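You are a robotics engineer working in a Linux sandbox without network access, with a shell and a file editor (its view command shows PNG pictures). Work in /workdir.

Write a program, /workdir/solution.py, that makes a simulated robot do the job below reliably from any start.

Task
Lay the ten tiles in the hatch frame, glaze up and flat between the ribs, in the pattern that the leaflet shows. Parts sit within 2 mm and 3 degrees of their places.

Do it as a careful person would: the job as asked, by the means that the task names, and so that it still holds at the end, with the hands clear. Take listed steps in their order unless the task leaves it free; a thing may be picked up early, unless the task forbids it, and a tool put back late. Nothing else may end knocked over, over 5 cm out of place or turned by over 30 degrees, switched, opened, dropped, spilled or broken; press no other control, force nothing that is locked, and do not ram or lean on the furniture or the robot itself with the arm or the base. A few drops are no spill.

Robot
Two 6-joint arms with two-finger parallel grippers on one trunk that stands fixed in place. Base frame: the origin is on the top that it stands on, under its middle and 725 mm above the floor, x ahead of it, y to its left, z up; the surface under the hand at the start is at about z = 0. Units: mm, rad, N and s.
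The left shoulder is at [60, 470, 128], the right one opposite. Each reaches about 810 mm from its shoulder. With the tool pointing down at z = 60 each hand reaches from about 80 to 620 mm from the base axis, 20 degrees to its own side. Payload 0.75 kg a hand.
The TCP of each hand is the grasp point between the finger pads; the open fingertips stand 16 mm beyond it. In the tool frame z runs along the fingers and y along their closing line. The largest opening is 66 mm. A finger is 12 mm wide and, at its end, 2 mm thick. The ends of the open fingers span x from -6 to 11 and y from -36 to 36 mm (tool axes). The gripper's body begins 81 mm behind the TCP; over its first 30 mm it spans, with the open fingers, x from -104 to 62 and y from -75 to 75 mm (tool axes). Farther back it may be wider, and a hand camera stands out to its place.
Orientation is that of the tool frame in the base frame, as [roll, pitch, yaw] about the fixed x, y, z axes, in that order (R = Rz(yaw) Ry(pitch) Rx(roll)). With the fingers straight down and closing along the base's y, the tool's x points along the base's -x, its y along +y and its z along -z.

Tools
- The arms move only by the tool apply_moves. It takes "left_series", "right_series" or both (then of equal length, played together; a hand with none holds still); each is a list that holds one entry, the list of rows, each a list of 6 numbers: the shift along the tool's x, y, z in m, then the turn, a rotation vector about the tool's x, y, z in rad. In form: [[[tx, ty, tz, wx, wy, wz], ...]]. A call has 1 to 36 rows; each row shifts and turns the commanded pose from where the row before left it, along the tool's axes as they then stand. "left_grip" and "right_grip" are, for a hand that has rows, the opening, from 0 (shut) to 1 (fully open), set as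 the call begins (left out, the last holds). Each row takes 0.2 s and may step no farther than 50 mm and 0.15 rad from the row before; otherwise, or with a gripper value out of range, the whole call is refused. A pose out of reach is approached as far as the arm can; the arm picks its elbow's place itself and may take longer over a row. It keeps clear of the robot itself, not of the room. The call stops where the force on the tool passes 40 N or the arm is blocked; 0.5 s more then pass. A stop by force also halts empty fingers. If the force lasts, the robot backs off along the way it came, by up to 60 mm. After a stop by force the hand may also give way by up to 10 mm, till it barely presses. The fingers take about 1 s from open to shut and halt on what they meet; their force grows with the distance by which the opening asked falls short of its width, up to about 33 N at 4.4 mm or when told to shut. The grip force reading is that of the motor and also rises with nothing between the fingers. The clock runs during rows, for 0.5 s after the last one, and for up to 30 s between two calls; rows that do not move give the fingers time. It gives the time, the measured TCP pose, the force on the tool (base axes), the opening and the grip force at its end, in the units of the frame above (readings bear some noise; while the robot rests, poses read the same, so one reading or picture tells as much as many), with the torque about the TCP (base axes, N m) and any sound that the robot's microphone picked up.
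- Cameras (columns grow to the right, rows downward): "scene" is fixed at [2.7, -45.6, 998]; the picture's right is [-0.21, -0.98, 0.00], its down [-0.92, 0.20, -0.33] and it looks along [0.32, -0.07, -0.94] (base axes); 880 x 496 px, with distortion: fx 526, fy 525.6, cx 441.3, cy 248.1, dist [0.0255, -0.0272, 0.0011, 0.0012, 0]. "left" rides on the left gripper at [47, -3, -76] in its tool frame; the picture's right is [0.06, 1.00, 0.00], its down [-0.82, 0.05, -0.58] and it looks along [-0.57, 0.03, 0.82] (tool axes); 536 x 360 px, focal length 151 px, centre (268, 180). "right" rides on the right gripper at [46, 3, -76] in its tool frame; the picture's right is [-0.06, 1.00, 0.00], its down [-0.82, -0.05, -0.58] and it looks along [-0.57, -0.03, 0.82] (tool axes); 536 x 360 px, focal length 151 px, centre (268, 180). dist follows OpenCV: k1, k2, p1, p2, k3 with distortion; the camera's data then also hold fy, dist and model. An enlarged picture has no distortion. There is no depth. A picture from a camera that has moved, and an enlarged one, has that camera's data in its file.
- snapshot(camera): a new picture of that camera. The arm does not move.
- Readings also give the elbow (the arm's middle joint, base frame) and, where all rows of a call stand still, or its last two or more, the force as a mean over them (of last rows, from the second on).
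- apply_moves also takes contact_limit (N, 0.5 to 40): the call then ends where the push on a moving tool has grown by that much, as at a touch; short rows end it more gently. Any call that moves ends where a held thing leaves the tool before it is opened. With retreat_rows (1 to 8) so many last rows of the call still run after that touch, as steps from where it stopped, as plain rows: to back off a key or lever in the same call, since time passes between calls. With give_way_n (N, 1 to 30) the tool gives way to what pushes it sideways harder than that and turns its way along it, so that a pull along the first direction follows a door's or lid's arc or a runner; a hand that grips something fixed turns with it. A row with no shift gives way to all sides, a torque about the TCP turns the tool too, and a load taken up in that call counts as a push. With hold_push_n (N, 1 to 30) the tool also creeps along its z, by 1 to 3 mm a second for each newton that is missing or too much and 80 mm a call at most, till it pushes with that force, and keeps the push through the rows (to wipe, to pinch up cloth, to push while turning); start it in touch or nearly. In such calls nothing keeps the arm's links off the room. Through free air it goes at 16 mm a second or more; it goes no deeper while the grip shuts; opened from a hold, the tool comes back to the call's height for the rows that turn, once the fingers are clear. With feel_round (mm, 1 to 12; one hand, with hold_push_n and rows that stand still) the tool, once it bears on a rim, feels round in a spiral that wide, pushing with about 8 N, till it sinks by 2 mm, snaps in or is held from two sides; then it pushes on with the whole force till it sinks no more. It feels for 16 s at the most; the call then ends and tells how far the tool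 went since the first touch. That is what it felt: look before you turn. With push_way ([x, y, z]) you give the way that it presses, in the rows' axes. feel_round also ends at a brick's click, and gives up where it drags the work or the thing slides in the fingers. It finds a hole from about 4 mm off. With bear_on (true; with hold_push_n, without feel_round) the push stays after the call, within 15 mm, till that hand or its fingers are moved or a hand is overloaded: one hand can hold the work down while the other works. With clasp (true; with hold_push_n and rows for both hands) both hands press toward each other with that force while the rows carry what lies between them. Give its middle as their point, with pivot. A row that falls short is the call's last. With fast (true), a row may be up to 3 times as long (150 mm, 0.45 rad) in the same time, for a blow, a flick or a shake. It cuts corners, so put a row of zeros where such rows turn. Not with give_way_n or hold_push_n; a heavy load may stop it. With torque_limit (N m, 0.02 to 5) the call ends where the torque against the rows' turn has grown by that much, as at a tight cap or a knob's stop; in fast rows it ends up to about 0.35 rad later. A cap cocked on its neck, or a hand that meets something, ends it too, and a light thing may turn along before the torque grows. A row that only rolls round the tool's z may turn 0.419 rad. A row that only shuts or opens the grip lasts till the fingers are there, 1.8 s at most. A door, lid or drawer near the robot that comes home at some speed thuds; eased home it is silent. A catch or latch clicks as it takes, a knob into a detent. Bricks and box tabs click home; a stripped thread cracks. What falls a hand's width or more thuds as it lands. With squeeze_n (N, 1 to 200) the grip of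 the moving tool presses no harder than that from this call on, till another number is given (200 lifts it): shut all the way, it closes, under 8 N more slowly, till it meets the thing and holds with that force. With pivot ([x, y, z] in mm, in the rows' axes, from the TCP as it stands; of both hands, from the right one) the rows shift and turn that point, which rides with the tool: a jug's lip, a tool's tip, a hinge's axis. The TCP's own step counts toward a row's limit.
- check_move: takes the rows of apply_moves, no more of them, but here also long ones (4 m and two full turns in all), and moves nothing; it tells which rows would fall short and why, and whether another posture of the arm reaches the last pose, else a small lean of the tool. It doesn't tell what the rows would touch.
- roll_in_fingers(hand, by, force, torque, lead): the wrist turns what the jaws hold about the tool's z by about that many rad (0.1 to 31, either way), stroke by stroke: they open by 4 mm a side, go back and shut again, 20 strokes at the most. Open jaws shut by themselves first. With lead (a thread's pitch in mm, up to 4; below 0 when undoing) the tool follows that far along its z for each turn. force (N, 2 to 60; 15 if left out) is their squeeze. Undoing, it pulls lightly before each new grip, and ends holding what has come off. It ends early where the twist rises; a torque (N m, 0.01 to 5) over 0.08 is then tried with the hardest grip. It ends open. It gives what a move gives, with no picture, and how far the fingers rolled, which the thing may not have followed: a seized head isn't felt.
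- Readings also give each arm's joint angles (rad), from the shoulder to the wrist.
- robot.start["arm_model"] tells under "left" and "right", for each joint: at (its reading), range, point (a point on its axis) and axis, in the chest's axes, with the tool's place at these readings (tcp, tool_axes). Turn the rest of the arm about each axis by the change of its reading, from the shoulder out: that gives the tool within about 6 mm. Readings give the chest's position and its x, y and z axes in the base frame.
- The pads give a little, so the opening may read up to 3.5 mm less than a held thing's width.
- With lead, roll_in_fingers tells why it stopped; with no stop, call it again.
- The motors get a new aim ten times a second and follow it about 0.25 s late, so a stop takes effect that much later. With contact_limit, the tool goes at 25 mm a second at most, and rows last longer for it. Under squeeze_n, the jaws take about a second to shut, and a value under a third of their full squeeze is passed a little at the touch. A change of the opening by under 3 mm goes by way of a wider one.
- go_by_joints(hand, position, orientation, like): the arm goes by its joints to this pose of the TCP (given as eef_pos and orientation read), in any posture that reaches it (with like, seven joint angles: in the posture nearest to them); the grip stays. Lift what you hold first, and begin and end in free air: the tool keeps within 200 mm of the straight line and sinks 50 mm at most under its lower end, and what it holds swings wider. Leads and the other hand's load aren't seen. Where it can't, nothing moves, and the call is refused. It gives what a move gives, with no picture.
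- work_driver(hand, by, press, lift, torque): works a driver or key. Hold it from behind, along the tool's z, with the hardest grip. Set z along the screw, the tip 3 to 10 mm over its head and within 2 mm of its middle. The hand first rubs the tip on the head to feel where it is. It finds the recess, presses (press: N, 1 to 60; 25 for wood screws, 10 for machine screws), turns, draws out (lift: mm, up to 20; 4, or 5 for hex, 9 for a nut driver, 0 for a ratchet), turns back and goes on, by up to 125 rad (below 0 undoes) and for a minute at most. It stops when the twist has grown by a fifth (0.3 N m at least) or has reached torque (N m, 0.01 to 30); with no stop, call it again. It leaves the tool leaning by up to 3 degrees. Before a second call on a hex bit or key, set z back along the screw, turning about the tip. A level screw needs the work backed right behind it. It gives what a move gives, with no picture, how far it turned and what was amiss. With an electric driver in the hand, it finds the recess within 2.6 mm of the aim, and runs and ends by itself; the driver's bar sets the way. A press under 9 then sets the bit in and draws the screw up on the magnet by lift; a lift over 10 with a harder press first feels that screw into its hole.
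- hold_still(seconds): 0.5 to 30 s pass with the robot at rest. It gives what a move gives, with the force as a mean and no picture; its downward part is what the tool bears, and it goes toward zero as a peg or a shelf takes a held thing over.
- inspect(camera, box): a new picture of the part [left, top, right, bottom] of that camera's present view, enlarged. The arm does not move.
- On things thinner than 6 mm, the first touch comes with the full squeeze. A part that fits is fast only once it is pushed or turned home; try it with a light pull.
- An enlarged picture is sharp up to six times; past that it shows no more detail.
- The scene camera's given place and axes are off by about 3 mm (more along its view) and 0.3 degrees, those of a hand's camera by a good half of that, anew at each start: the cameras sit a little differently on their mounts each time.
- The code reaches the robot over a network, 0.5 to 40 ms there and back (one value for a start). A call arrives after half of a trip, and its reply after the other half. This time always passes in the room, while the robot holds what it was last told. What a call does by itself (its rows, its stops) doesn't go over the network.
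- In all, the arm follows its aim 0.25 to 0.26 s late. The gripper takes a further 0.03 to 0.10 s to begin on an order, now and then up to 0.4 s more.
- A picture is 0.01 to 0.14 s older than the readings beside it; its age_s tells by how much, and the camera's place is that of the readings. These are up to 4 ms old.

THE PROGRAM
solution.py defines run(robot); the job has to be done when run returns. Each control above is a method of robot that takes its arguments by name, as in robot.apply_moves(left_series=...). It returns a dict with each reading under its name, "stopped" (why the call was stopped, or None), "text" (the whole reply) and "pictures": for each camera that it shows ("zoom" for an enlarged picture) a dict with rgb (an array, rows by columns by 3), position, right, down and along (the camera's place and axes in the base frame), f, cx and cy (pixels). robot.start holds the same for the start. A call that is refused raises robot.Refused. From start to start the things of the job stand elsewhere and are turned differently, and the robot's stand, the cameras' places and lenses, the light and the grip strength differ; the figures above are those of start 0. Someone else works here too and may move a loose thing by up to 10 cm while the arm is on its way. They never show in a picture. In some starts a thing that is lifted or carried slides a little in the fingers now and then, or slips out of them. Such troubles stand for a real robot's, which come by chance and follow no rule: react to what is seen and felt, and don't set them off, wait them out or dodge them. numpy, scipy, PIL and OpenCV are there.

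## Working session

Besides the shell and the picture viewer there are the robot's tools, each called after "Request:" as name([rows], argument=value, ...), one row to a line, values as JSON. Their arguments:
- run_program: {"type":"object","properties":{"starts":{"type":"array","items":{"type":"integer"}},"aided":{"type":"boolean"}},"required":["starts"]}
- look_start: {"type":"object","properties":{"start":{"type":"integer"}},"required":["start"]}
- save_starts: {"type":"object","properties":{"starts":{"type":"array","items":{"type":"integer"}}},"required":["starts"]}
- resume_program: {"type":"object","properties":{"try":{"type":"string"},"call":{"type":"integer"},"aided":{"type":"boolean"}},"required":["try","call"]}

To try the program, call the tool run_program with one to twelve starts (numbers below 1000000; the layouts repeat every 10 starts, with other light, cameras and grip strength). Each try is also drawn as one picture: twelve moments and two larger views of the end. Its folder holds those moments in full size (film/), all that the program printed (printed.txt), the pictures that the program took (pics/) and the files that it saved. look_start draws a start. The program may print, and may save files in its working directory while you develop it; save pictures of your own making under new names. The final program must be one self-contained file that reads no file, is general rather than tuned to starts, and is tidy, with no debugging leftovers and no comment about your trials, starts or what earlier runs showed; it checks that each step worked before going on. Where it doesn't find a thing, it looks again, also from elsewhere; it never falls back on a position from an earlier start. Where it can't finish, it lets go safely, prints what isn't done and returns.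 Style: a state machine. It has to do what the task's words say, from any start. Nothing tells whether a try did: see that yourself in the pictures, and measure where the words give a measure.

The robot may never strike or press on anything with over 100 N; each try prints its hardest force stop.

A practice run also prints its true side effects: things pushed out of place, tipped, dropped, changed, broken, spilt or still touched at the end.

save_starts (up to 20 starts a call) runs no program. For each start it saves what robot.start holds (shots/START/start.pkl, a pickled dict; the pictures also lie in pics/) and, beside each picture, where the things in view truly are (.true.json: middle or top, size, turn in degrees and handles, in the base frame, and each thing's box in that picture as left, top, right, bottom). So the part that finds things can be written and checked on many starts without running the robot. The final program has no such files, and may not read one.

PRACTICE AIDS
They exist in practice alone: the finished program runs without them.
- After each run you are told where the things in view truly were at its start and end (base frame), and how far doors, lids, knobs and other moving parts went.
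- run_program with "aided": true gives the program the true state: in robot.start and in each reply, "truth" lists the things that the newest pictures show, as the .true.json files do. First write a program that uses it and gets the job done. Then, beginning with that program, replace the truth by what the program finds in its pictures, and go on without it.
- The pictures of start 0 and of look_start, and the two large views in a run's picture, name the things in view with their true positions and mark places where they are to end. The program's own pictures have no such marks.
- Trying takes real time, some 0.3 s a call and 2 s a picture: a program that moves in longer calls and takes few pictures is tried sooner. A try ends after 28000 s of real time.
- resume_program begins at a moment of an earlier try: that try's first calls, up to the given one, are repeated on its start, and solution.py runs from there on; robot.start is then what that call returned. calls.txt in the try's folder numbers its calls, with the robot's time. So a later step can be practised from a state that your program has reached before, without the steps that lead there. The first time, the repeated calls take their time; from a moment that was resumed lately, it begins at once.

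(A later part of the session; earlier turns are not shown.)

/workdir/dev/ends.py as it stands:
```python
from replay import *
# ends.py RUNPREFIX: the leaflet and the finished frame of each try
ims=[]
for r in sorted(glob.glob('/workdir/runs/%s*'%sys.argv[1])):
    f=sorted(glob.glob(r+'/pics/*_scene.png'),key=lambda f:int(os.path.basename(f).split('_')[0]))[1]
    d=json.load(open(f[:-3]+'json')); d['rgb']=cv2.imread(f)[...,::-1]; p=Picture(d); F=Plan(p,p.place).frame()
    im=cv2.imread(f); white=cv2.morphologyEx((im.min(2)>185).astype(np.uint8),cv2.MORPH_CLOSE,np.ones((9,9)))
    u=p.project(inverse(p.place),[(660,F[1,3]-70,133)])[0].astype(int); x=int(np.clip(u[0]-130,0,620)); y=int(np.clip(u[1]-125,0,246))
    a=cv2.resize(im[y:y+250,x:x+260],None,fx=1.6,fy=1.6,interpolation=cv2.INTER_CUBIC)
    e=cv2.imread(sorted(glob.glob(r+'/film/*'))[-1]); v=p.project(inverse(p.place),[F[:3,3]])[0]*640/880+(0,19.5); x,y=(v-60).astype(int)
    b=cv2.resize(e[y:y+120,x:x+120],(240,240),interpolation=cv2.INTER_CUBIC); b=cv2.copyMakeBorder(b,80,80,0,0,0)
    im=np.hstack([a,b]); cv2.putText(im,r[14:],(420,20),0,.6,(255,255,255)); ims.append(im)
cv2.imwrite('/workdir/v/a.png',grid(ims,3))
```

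Request:
run_program(starts=[100,101,102,103,104,105,106,107,108,109,112,115])

```text
start 100: the program ran to its end; ended at 745 s after 513 calls; force stops 0; side effects: none; picture: runs/020_start100/film.png
truly, at the start (base frame, mm): hatch frame middle [294.0, -190.0, 7.0], turned -88.0 degrees; long tile middle [260.0, -356.0, 5.0], turned 5.0 degrees; long tile middle [522.0, 86.0, 5.0], turned -60.0 degrees; long tile middle [469.0, -467.0, 5.0], turned -67.0 degrees; long tile middle [266.0, -13.0, 5.0], turned 25.0 degrees; square tile middle [211.0, -460.0, 5.0], turned -70.0 degrees; square tile middle [287.0, 184.0, 5.0], turned -63.0 degrees; narrow tile middle [351.0, 94.0, 5.0], turned -97.0 degrees; narrow tile middle [375.0, -346.0, 5.0], turned 15.0 degrees; narrow tile middle [181.0, 125.0, 5.0], turned 17.0 degrees; narrow tile middle [380.0, -445.0, 5.0], turned -12.0 degrees; leaflet middle [667.0, -254.0, 133.0], turned -86.0 degrees
truly, at the end (base frame, mm): hatch frame middle [295.0, -190.0, 7.0], turned -89.0 degrees; long tile middle [340.0, -241.0, 13.0], turned -89.0 degrees; long tile middle [234.0, -140.0, 13.0], turned -88.0 degrees; long tile middle [263.0, -269.0, 13.0], turned -178.0 degrees; long tile middle [311.0, -112.0, 13.0], turned 1.0 degrees; square tile middle [286.0, -165.0, 13.0], turned 1.0 degrees; square tile middle [287.0, -216.0, 13.0], turned -89.0 degrees; narrow tile middle [235.0, -204.0, 13.0], turned 1.0 degrees; narrow tile middle [325.0, -164.0, 13.0], turned -89.0 degrees; narrow tile middle [236.0, -230.0, 13.0], turned -179.0 degrees; narrow tile middle [351.0, -162.0, 13.0], turned -88.0 degrees
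All ten tiles are laid.

start 101: the program ran to its end; ended at 754 s after 519 calls; force stops 0; side effects: none; picture: runs/020_start101/film.png
truly, at the start (base frame, mm): hatch frame middle [279.0, -131.0, 7.0], turned -94.0 degrees; long tile middle [244.0, -306.0, 5.0], turned -14.0 degrees; long tile middle [521.0, 135.0, 5.0], turned -57.0 degrees; long tile middle [413.0, -519.0, 5.0], turned -69.0 degrees; long tile middle [183.0, 68.0, 5.0], turned -5.0 degrees; square tile middle [320.0, -490.0, 5.0], turned -75.0 degrees; square tile middle [334.0, 123.0, 5.0], turned -95.0 degrees; narrow tile middle [412.0, 84.0, 5.0], turned -52.0 degrees; narrow tile middle [352.0, -360.0, 5.0], turned 25.0 degrees; narrow tile middle [208.0, 192.0, 5.0], turned -1.0 degrees; narrow tile middle [266.0, -559.0, 5.0], turned 33.0 degrees; leaflet middle [623.0, -213.0, 133.0], turned -108.0 degrees
truly, at the end (base frame, mm): hatch frame middle [279.0, -131.0, 7.0], turned -94.0 degrees; long tile middle [319.0, -187.0, 13.0], turned -94.0 degrees; long tile middle [223.0, -75.0, 13.0], turned -94.0 degrees; long tile middle [303.0, -55.0, 13.0], turned -5.0 degrees; long tile middle [239.0, -206.0, 13.0], turned 175.0 degrees; square tile middle [273.0, -105.0, 13.0], turned -5.0 degrees; square tile middle [269.0, -157.0, 13.0], turned -94.0 degrees; narrow tile middle [218.0, -139.0, 13.0], turned -5.0 degrees; narrow tile middle [312.0, -107.0, 13.0], turned 86.0 degrees; narrow tile middle [216.0, -165.0, 13.0], turned 175.0 degrees; narrow tile middle [337.0, -110.0, 13.0], turned 85.0 degrees
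carry_over was interrupted: stopped in row 12 (right hand): the held thing left the tool; the commanded pose is now the measured one
All ten tiles are laid.

start 102: the program ran to its end; ended at 718 s after 473 calls; force stops 0; side effects: none; picture: runs/020_start102/film.png
truly, at the start (base frame, mm): hatch frame middle [315.0, -111.0, 7.0], turned -101.0 degrees; long tile middle [261.0, -310.0, 5.0], turned 7.0 degrees; long tile middle [447.0, 170.0, 5.0], turned -105.0 degrees; long tile middle [419.0, -491.0, 5.0], turned -76.0 degrees; long tile middle [188.0, 75.0, 5.0], turned -4.0 degrees; square tile middle [316.0, -411.0, 5.0], turned -59.0 degrees; square tile middle [334.0, 177.0, 5.0], turned -126.0 degrees; narrow tile middle [274.0, 81.0, 5.0], turned -87.0 degrees; narrow tile middle [430.0, -349.0, 5.0], turned 20.0 degrees; narrow tile middle [198.0, 226.0, 5.0], turned 16.0 degrees; narrow tile middle [307.0, -578.0, 5.0], turned -16.0 degrees; leaflet middle [658.0, -221.0, 133.0], turned -95.0 degrees
truly, at the end (base frame, mm): hatch frame middle [314.0, -113.0, 7.0], turned -101.0 degrees; long tile middle [348.0, -171.0, 13.0], turned -101.0 degrees; long tile middle [265.0, -50.0, 13.0], turned 79.0 degrees; long tile middle [345.0, -39.0, 13.0], turned -11.0 degrees; long tile middle [266.0, -183.0, 13.0], turned 169.0 degrees; square tile middle [310.0, -86.0, 13.0], turned -11.0 degrees; square tile middle [301.0, -136.0, 13.0], turned 169.0 degrees; narrow tile middle [252.0, -114.0, 13.0], turned -11.0 degrees; narrow tile middle [349.0, -93.0, 13.0], turned 79.0 degrees; narrow tile middle [248.0, -139.0, 13.0], turned 169.0 degrees; narrow tile middle [375.0, -97.0, 13.0], turned 79.0 degrees
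All ten tiles are laid.

start 103: the program ran to its end; ended at 771 s after 489 calls; force stops 0; side effects: none; picture: runs/020_start103/film.png
truly, at the start (base frame, mm): hatch frame middle [289.0, -176.0, 7.0], turned -110.0 degrees; long tile middle [193.0, -386.0, 5.0], turned 12.0 degrees; long tile middle [473.0, 170.0, 5.0], turned -91.0 degrees; long tile middle [409.0, -482.0, 5.0], turned -116.0 degrees; long tile middle [175.0, 59.0, 5.0], turned 7.0 degrees; square tile middle [297.0, -396.0, 5.0], turned -54.0 degrees; square tile middle [383.0, 164.0, 5.0], turned -82.0 degrees; narrow tile middle [351.0, 34.0, 5.0], turned -53.0 degrees; narrow tile middle [472.0, -252.0, 5.0], turned -10.0 degrees; narrow tile middle [388.0, 274.0, 5.0], turned -24.0 degrees; narrow tile middle [373.0, -588.0, 5.0], turned 11.0 degrees; leaflet middle [660.0, -281.0, 133.0], turned -83.0 degrees
truly, at the end (base frame, mm): hatch frame middle [288.0, -178.0, 7.0], turned -110.0 degrees; long tile middle [249.0, -108.0, 13.0], turned 70.0 degrees; long tile middle [311.0, -241.0, 13.0], turned -110.0 degrees; long tile middle [331.0, -110.0, 13.0], turned 160.0 degrees; long tile middle [229.0, -239.0, 13.0], turned 160.0 degrees; square tile middle [288.0, -151.0, 13.0], turned -20.0 degrees; square tile middle [271.0, -199.0, 13.0], turned -20.0 degrees; narrow tile middle [226.0, -169.0, 13.0], turned -20.0 degrees; narrow tile middle [325.0, -164.0, 13.0], turned -110.0 degrees; narrow tile middle [218.0, -193.0, 13.0], turned -20.0 degrees; narrow tile middle [350.0, -172.0, 13.0], turned 70.0 degrees; leaflet middle [660.0, -281.0, 133.0], turned -83.0 degrees
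All ten tiles are laid.

start 104: the program ran to its end; ended at 753 s after 467 calls; force stops 0; side effects: none; picture: runs/020_start104/film.png
truly, at the start (base frame, mm): hatch frame middle [358.0, 73.0, 7.0], turned -124.0 degrees; long tile middle [152.0, -33.0, 5.0], turned -11.0 degrees; long tile middle [478.0, 437.0, 5.0], turned -95.0 degrees; long tile middle [430.0, -255.0, 5.0], turned -85.0 degrees; long tile middle [211.0, 272.0, 5.0], turned -2.0 degrees; square tile middle [278.0, -145.0, 5.0], turned -57.0 degrees; square tile middle [257.0, 432.0, 5.0], turned -95.0 degrees; narrow tile middle [483.0, 329.0, 5.0], turned -96.0 degrees; narrow tile middle [487.0, -107.0, 5.0], turned -31.0 degrees; narrow tile middle [341.0, 505.0, 5.0], turned 8.0 degrees; narrow tile middle [184.0, -248.0, 5.0], turned -22.0 degrees; leaflet middle [680.0, 74.0, 133.0], turned -92.0 degrees
truly, at the end (base frame, mm): hatch frame middle [356.0, 75.0, 7.0], turned -124.0 degrees; long tile middle [363.0, 8.0, 13.0], turned -124.0 degrees; long tile middle [336.0, 152.0, 13.0], turned -124.0 degrees; long tile middle [284.0, 30.0, 13.0], turned -34.0 degrees; long tile middle [415.0, 129.0, 13.0], turned -34.0 degrees; square tile middle [364.0, 101.0, 13.0], turned -34.0 degrees; square tile middle [335.0, 59.0, 13.0], turned 146.0 degrees; narrow tile middle [299.0, 99.0, 13.0], turned 145.0 degrees; narrow tile middle [285.0, 76.0, 13.0], turned 146.0 degrees; narrow tile middle [396.0, 79.0, 13.0], turned -124.0 degrees; narrow tile middle [418.0, 65.0, 13.0], turned -124.0 degrees
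All ten tiles are laid.

start 105: the program ran to its end; ended at 724 s after 474 calls; force stops 0; side effects: none; picture: runs/020_start105/film.png
truly, at the start (base frame, mm): hatch frame middle [305.0, -189.0, 7.0], turned -94.0 degrees; long tile middle [289.0, -378.0, 5.0], turned -5.0 degrees; long tile middle [423.0, 185.0, 5.0], turned -53.0 degrees; long tile middle [467.0, -527.0, 5.0], turned -90.0 degrees; long tile middle [314.0, 40.0, 5.0], turned 28.0 degrees; square tile middle [214.0, -488.0, 5.0], turned -49.0 degrees; square tile middle [291.0, 139.0, 5.0], turned -83.0 degrees; narrow tile middle [459.0, 70.0, 5.0], turned -105.0 degrees; narrow tile middle [489.0, -358.0, 5.0], turned 26.0 degrees; narrow tile middle [290.0, 257.0, 5.0], turned -26.0 degrees; narrow tile middle [283.0, -560.0, 5.0], turned -8.0 degrees; leaflet middle [659.0, -221.0, 133.0], turned -89.0 degrees
truly, at the end (base frame, mm): hatch frame middle [305.0, -190.0, 7.0], turned -94.0 degrees; long tile middle [345.0, -245.0, 13.0], turned -94.0 degrees; long tile middle [248.0, -133.0, 13.0], turned -94.0 degrees; long tile middle [265.0, -265.0, 13.0], turned 176.0 degrees; long tile middle [328.0, -113.0, 13.0], turned -4.0 degrees; square tile middle [298.0, -164.0, 13.0], turned -4.0 degrees; square tile middle [295.0, -215.0, 13.0], turned -94.0 degrees; narrow tile middle [243.0, -198.0, 13.0], turned -4.0 degrees; narrow tile middle [242.0, -224.0, 13.0], turned -4.0 degrees; narrow tile middle [337.0, -167.0, 13.0], turned -94.0 degrees; narrow tile middle [363.0, -168.0, 13.0], turned 86.0 degrees
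All ten tiles are laid.

start 106: the program ran to its end; ended at 854 s after 533 calls; force stops 0; side effects: none; picture: runs/020_start106/film.png
truly, at the start (base frame, mm): hatch frame middle [329.0, 67.0, 7.0], turned -102.0 degrees; long tile middle [284.0, -122.0, 5.0], turned 7.0 degrees; long tile middle [487.0, 330.0, 5.0], turned -74.0 degrees; long tile middle [505.0, -148.0, 5.0], turned -89.0 degrees; long tile middle [137.0, 249.0, 5.0], turned 30.0 degrees; square tile middle [350.0, -223.0, 5.0], turned -84.0 degrees; square tile middle [358.0, 400.0, 5.0], turned -106.0 degrees; narrow tile middle [372.0, 258.0, 5.0], turned -110.0 degrees; narrow tile middle [415.0, -133.0, 5.0], turned -3.0 degrees; narrow tile middle [302.0, 488.0, 5.0], turned 25.0 degrees; narrow tile middle [447.0, -315.0, 5.0], turned -16.0 degrees; leaflet middle [678.0, 19.0, 133.0], turned -88.0 degrees
truly, at the end (base frame, mm): hatch frame middle [329.0, 67.0, 7.0], turned -102.0 degrees; long tile middle [360.0, 7.0, 13.0], turned 78.0 degrees; long tile middle [281.0, 130.0, 13.0], turned 78.0 degrees; long tile middle [279.0, -2.0, 13.0], turned -12.0 degrees; long tile middle [362.0, 139.0, 13.0], turned 168.0 degrees; square tile middle [326.0, 94.0, 13.0], turned -103.0 degrees; square tile middle [315.0, 43.0, 13.0], turned 167.0 degrees; narrow tile middle [390.0, 81.0, 13.0], turned -102.0 degrees; narrow tile middle [262.0, 41.0, 13.0], turned -12.0 degrees; narrow tile middle [364.0, 85.0, 13.0], turned 78.0 degrees; narrow tile middle [267.0, 67.0, 13.0], turned -12.0 degrees
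carry_over was interrupted: stopped in row 13 (left hand): the held thing left the tool; the commanded pose is now the measured one
carry_over was interrupted: stopped in row 19 (left hand): the held thing left the tool; the commanded pose is now the measured one
carry_over was interrupted: stopped in row 22 (left hand): the held thing left the tool; the commanded pose is now the measured one
All ten tiles are laid.

start 107: the program ran to its end; ended at 666 s after 416 calls; force stops 0; side effects: none; picture: runs/020_start107/film.png
truly, at the start (base frame, mm): hatch frame middle [321.0, -71.0, 7.0], turned -87.0 degrees; long tile middle [296.0, -265.0, 5.0], turned 18.0 degrees; long tile middle [474.0, 254.0, 5.0], turned -105.0 degrees; long tile middle [448.0, -390.0, 5.0], turned -105.0 degrees; long tile middle [237.0, 136.0, 5.0], turned 7.0 degrees; square tile middle [255.0, -359.0, 5.0], turned -80.0 degrees; square tile middle [282.0, 220.0, 5.0], turned -99.0 degrees; narrow tile middle [370.0, 171.0, 5.0], turned -85.0 degrees; narrow tile middle [452.0, -236.0, 5.0], turned -17.0 degrees; narrow tile middle [185.0, 254.0, 5.0], turned -35.0 degrees; narrow tile middle [348.0, -392.0, 5.0], turned -23.0 degrees; leaflet middle [661.0, -113.0, 133.0], turned -96.0 degrees
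truly, at the end (base frame, mm): hatch frame middle [323.0, -73.0, 7.0], turned -87.0 degrees; long tile middle [369.0, -122.0, 13.0], turned -87.0 degrees; long tile middle [259.0, -24.0, 13.0], turned 93.0 degrees; long tile middle [293.0, -152.0, 13.0], turned 3.0 degrees; long tile middle [336.0, 6.0, 13.0], turned 3.0 degrees; square tile middle [313.0, -48.0, 13.0], turned 3.0 degrees; square tile middle [316.0, -99.0, 13.0], turned -177.0 degrees; narrow tile middle [263.0, -90.0, 13.0], turned 3.0 degrees; narrow tile middle [351.0, -46.0, 13.0], turned -87.0 degrees; narrow tile middle [265.0, -115.0, 13.0], turned 3.0 degrees; narrow tile middle [378.0, -44.0, 13.0], turned -87.0 degrees
All ten tiles are laid.

start 108: the program ran to its end; ended at 775 s after 493 calls; force stops 0; side effects: none; picture: runs/020_start108/film.png
truly, at the start (base frame, mm): hatch frame middle [351.0, -144.0, 7.0], turned -98.0 degrees; long tile middle [162.0, -330.0, 5.0], turned -2.0 degrees; long tile middle [525.0, 144.0, 5.0], turned -101.0 degrees; long tile middle [488.0, -403.0, 5.0], turned -92.0 degrees; long tile middle [272.0, 32.0, 5.0], turned -1.0 degrees; square tile middle [266.0, -433.0, 5.0], turned -110.0 degrees; square tile middle [422.0, 185.0, 5.0], turned -119.0 degrees; narrow tile middle [460.0, 21.0, 5.0], turned -77.0 degrees; narrow tile middle [402.0, -398.0, 5.0], turned -27.0 degrees; narrow tile middle [281.0, 201.0, 5.0], turned 14.0 degrees; narrow tile middle [370.0, -515.0, 5.0], turned 25.0 degrees; leaflet middle [641.0, -235.0, 133.0], turned -92.0 degrees
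truly, at the end (base frame, mm): hatch frame middle [350.0, -146.0, 7.0], turned -98.0 degrees; long tile middle [297.0, -87.0, 13.0], turned 82.0 degrees; long tile middle [386.0, -203.0, 13.0], turned 82.0 degrees; long tile middle [306.0, -219.0, 13.0], turned -8.0 degrees; long tile middle [378.0, -71.0, 13.0], turned -7.0 degrees; square tile middle [345.0, -120.0, 13.0], turned -8.0 degrees; square tile middle [338.0, -170.0, 13.0], turned -98.0 degrees; narrow tile middle [288.0, -150.0, 13.0], turned -8.0 degrees; narrow tile middle [383.0, -125.0, 13.0], turned -97.0 degrees; narrow tile middle [285.0, -177.0, 13.0], turned 173.0 degrees; narrow tile middle [410.0, -128.0, 13.0], turned 82.0 degrees
All ten tiles are laid.

start 109: the program ran to its end; ended at 724 s after 462 calls; force stops 0; side effects: none; picture: runs/020_start109/film.png
truly, at the start (base frame, mm): hatch frame middle [335.0, -118.0, 7.0], turned -92.0 degrees; long tile middle [395.0, -291.0, 5.0], turned -2.0 degrees; long tile middle [454.0, 200.0, 5.0], turned -91.0 degrees; long tile middle [394.0, -533.0, 5.0], turned -81.0 degrees; long tile middle [153.0, 52.0, 5.0], turned -13.0 degrees; square tile middle [269.0, -408.0, 5.0], turned -87.0 degrees; square tile middle [177.0, 177.0, 5.0], turned -114.0 degrees; narrow tile middle [318.0, 129.0, 5.0], turned -119.0 degrees; narrow tile middle [421.0, -375.0, 5.0], turned -23.0 degrees; narrow tile middle [354.0, 196.0, 5.0], turned 36.0 degrees; narrow tile middle [296.0, -597.0, 5.0], turned -4.0 degrees; leaflet middle [614.0, -256.0, 133.0], turned -105.0 degrees
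truly, at the end (base frame, mm): hatch frame middle [336.0, -118.0, 7.0], turned -91.0 degrees; long tile middle [378.0, -171.0, 13.0], turned 88.0 degrees; long tile middle [277.0, -64.0, 13.0], turned -91.0 degrees; long tile middle [355.0, -40.0, 13.0], turned -2.0 degrees; long tile middle [299.0, -195.0, 13.0], turned 179.0 degrees; square tile middle [328.0, -92.0, 13.0], turned -2.0 degrees; square tile middle [327.0, -144.0, 13.0], turned 178.0 degrees; narrow tile middle [276.0, -129.0, 13.0], turned 178.0 degrees; narrow tile middle [366.0, -92.0, 13.0], turned -91.0 degrees; narrow tile middle [274.0, -155.0, 13.0], turned 179.0 degrees; narrow tile middle [393.0, -94.0, 13.0], turned 89.0 degrees; leaflet middle [614.0, -256.0, 133.0], turned -105.0 degrees
All ten tiles are laid.

start 112: the program ran to its end; ended at 695 s after 472 calls; force stops 0; side effects: none; picture: runs/020_start112/film.png
truly, at the start (base frame, mm): hatch frame middle [315.0, -111.0, 7.0], turned -101.0 degrees; long tile middle [261.0, -310.0, 5.0], turned 7.0 degrees; long tile middle [447.0, 170.0, 5.0], turned -105.0 degrees; long tile middle [419.0, -491.0, 5.0], turned -76.0 degrees; long tile middle [188.0, 75.0, 5.0], turned -4.0 degrees; square tile middle [316.0, -411.0, 5.0], turned -59.0 degrees; square tile middle [334.0, 177.0, 5.0], turned -126.0 degrees; narrow tile middle [274.0, 81.0, 5.0], turned -87.0 degrees; narrow tile middle [430.0, -349.0, 5.0], turned 20.0 degrees; narrow tile middle [198.0, 226.0, 5.0], turned 16.0 degrees; narrow tile middle [307.0, -578.0, 5.0], turned -16.0 degrees; leaflet middle [658.0, -221.0, 133.0], turned -95.0 degrees
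truly, at the end (base frame, mm): hatch frame middle [315.0, -111.0, 7.0], turned -101.0 degrees; long tile middle [348.0, -170.0, 13.0], turned -101.0 degrees; long tile middle [265.0, -49.0, 13.0], turned 79.0 degrees; long tile middle [347.0, -38.0, 13.0], turned -11.0 degrees; long tile middle [266.0, -182.0, 13.0], turned 169.0 degrees; square tile middle [311.0, -84.0, 13.0], turned -11.0 degrees; square tile middle [301.0, -135.0, 13.0], turned 169.0 degrees; narrow tile middle [253.0, -112.0, 13.0], turned -11.0 degrees; narrow tile middle [349.0, -91.0, 13.0], turned 79.0 degrees; narrow tile middle [249.0, -138.0, 13.0], turned 169.0 degrees; narrow tile middle [375.0, -96.0, 13.0], turned 79.0 degrees
carry_over was interrupted: stopped in row 23 (left hand): the held thing left the tool; the commanded pose is now the measured one
All ten tiles are laid.

start 115: the program ran to its end; ended at 856 s after 520 calls; force stops 0; side effects: none; picture: runs/020_start115/film.png
truly, at the start (base frame, mm): hatch frame middle [305.0, -189.0, 7.0], turned -94.0 degrees; long tile middle [289.0, -378.0, 5.0], turned -5.0 degrees; long tile middle [423.0, 185.0, 5.0], turned -53.0 degrees; long tile middle [467.0, -527.0, 5.0], turned -90.0 degrees; long tile middle [314.0, 40.0, 5.0], turned 28.0 degrees; square tile middle [214.0, -488.0, 5.0], turned -49.0 degrees; square tile middle [291.0, 139.0, 5.0], turned -83.0 degrees; narrow tile middle [459.0, 70.0, 5.0], turned -105.0 degrees; narrow tile middle [489.0, -358.0, 5.0], turned 26.0 degrees; narrow tile middle [290.0, 257.0, 5.0], turned -26.0 degrees; narrow tile middle [283.0, -560.0, 5.0], turned -8.0 degrees; leaflet middle [659.0, -221.0, 133.0], turned -89.0 degrees
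truly, at the end (base frame, mm): hatch frame middle [305.0, -189.0, 7.0], turned -94.0 degrees; long tile middle [345.0, -244.0, 13.0], turned -94.0 degrees; long tile middle [249.0, -133.0, 13.0], turned -94.0 degrees; long tile middle [265.0, -265.0, 13.0], turned 175.0 degrees; long tile middle [328.0, -113.0, 13.0], turned -4.0 degrees; square tile middle [299.0, -163.0, 13.0], turned -95.0 degrees; square tile middle [295.0, -215.0, 13.0], turned -94.0 degrees; narrow tile middle [243.0, -198.0, 13.0], turned -4.0 degrees; narrow tile middle [242.0, -224.0, 13.0], turned -4.0 degrees; narrow tile middle [337.0, -165.0, 13.0], turned -94.0 degrees; narrow tile middle [363.0, -167.0, 13.0], turned 86.0 degrees
grasp was interrupted: stopped in row 5 (right hand): the held thing left the tool; the commanded pose is now the measured one
carry_over was interrupted: stopped in row 8 (right hand): the held thing left the tool; the commanded pose is now the measured one
All ten tiles are laid.
```

```bash
cd /workdir; cmp solution.py dev/sol_020.py && cmp solution.py runs/020_start100/solution.py && echo same; ls runs/020_start100 runs/020_start100/film; cat runs/020_start115/printed.txt
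cat > dev/verify020.py <<'EOF'
import numpy as np
E={
100:[(295,-190,-89),(340,-241,-89),(234,-140,-88),(263,-269,-178),(311,-112,1),(286,-165,1),(287,-216,-89),(235,-204,1),(325,-164,-89),(236,-230,-179),(351,-162,-88)],
101:[(279,-131,-94),(319,-187,-94),(223,-75,-94),(303,-55,-5),(239,-206,175),(273,-105,-5),(269,-157,-94),(218,-139,-5),(312,-107,86),(216,-165,175),(337,-110,85)],
102:[(314,-113,-101),(348,-171,-101),(265,-50,79),(345,-39,-11),(266,-183,169),(310,-86,-11),(301,-136,169),(252,-114,-11),(349,-93,79),(248,-139,169),(375,-97,79)],
103:[(288,-178,-110),(249,-108,70),(311,-241,-110),(331,-110,160),(229,-239,160),(288,-151,-20),(271,-199,-20),(226,-169,-20),(325,-164,-110),(218,-193,-20),(350,-172,70)],
104:[(356,75,-124),(363,8,-124),(336,152,-124),(284,30,-34),(415,129,-34),(364,101,-34),(335,59,146),(299,99,145),(285,76,146),(396,79,-124),(418,65,-124)],
105:[(305,-190,-94),(345,-245,-94),(248,-133,-94),(265,-265,176),(328,-113,-4),(298,-164,-4),(295,-215,-94),(243,-198,-4),(242,-224,-4),(337,-167,-94),(363,-168,86)],
106:[(329,67,-102),(360,7,78),(281,130,78),(279,-2,-12),(362,139,168),(326,94,-103),(315,43,167),(390,81,-102),(262,41,-12),(364,85,78),(267,67,-12)],
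107:[(323,-73,-87),(369,-122,-87),(259,-24,93),(293,-152,3),(336,6,3),(313,-48,3),(316,-99,-177),(263,-90,3),(351,-46,-87),(265,-115,3),(378,-44,-87)],
108:[(350,-146,-98),(297,-87,82),(386,-203,82),(306,-219,-8),(378,-71,-7),(345,-120,-8),(338,-170,-98),(288,-150,-8),(383,-125,-97),(285,-177,173),(410,-128,82)],
109:[(336,-118,-91),(378,-171,88),(277,-64,-91),(355,-40,-2),(299,-195,179),(328,-92,-2),(327,-144,178),(276,-129,178),(366,-92,-91),(274,-155,179),(393,-94,89)],
112:[(315,-111,-101),(348,-170,-101),(265,-49,79),(347,-38,-11),(266,-182,169),(311,-84,-11),(301,-135,169),(253,-112,-11),(349,-91,79),(249,-138,169),(375,-96,79)],
115:[(305,-189,-94),(345,-244,-94),(249,-133,-94),(265,-265,175),(328,-113,-4),(299,-163,-95),(295,-215,-94),(243,-198,-4),(242,-224,-4),(337,-165,-94),(363,-167,86)]}
S=[("yellow",26,0,0),("blue",-26,0,0),("black",-26,65,0),("red",-26,39,0),("red",39,-52,90),("black",13,-52,90),("teal",52,52,0),("teal",-52,-52,0),("cream",-78,26,90),("cream",78,-26,90)]
for s,e in E.items():
    a=np.radians(e[0][2]); R=np.array([[np.cos(a),-np.sin(a)],[np.sin(a),np.cos(a)]]); c=np.array(e[0][:2])-8.5*R[:,1]
    d=[];an=[];names=[];used=set()
    for t in e[1:]:
        p=R.T@(np.array(t[:2])-c); k=min(range(10),key=lambda k:np.hypot(*(p-S[k][1:3]))); used.add(k)
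        per=90 if k<2 else 180
        d.append(np.hypot(*(p-S[k][1:3]))); an.append(abs((t[2]-e[0][2]-S[k][3]+per/2)%per-per/2)); names.append(S[k][0])
    print(s,len(used),'max off %.1f mm'%max(d),'max turn %.0f'%max(an),np.round(d,1),' '.join(names))
EOF
python3 dev/verify020.py; cd dev; python3 ends.py 020
```

```text
same
runs/020_start100:
calls.txt
film
film.png
pics
printed.txt
solution.py

runs/020_start100/film:
00_0s.png
01_33s.png
02_73s.png
03_109s.png
04_155s.png
05_213s.png
06_257s.png
07_349s.png
08_460s.png
09_555s.png
10_643s.png
11_745s.png
grasp was interrupted: stopped in row 5 (right hand): the held thing left the tool; the commanded pose is now the measured one
carry_over was interrupted: stopped in row 8 (right hand): the held thing left the tool; the commanded pose is now the measured one
All ten tiles are laid.
100 10 max off 1.2 mm max turn 1 [0.6 1.  1.2 0.3 0.8 0.2 0.3 0.5 0.8 1. ] teal teal cream cream blue yellow black red red black
101 10 max off 1.2 mm max turn 1 [1.1 0.7 1.2 0.4 0.9 0.7 0.8 0.8 0.7 1. ] teal teal cream cream blue yellow black red red black
102 10 max off 1.8 mm max turn 0 [1.8 0.6 1.3 0.7 0.6 1.  0.3 0.3 1.1 1.4] teal teal cream cream blue yellow black red red black
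103 10 max off 1.0 mm max turn 0 [0.4 0.7 0.7 0.5 1.  0.5 0.9 0.6 1.  0.9] teal teal cream cream blue yellow black red red black
104 10 max off 1.2 mm max turn 1 [0.4 1.1 0.4 1.2 0.6 1.  1.  1.1 0.5 0.6] teal teal cream cream blue yellow black red red black
105 10 max off 1.1 mm max turn 0 [0.3 0.9 0.4 0.4 0.6 0.5 1.1 0.7 0.8 0.2] teal teal cream cream blue yellow black red red black
106 10 max off 1.1 mm max turn 1 [0.7 0.6 0.1 0.7 0.2 0.4 0.5 0.5 1.1 0.2] teal teal cream cream blue yellow black red red black
107 10 max off 1.2 mm max turn 0 [0.7 0.9 0.8 0.4 0.5 0.4 0.9 1.2 0.4 0.1] teal teal cream cream blue yellow black red red black
108 10 max off 1.2 mm max turn 1 [1.  0.6 1.2 0.3 1.  0.6 0.5 1.  0.9 0.4] teal teal cream cream blue yellow black red red black
109 10 max off 1.3 mm max turn 1 [0.6 1.1 0.3 1.2 0.2 0.2 1.2 1.1 1.3 1. ] teal teal cream cream blue yellow black red red black
112 10 max off 1.0 mm max turn 0 [0.4 0.8 0.2 1.  0.6 0.7 0.3 0.9 0.9 0.5] teal teal cream cream blue yellow black red red black
115 10 max off 0.9 mm max turn 1 [0.3 0.7 0.6 0.6 0.9 0.7 0.8 0.3 0.3 0.2] teal teal cream cream blue yellow black red red black
```

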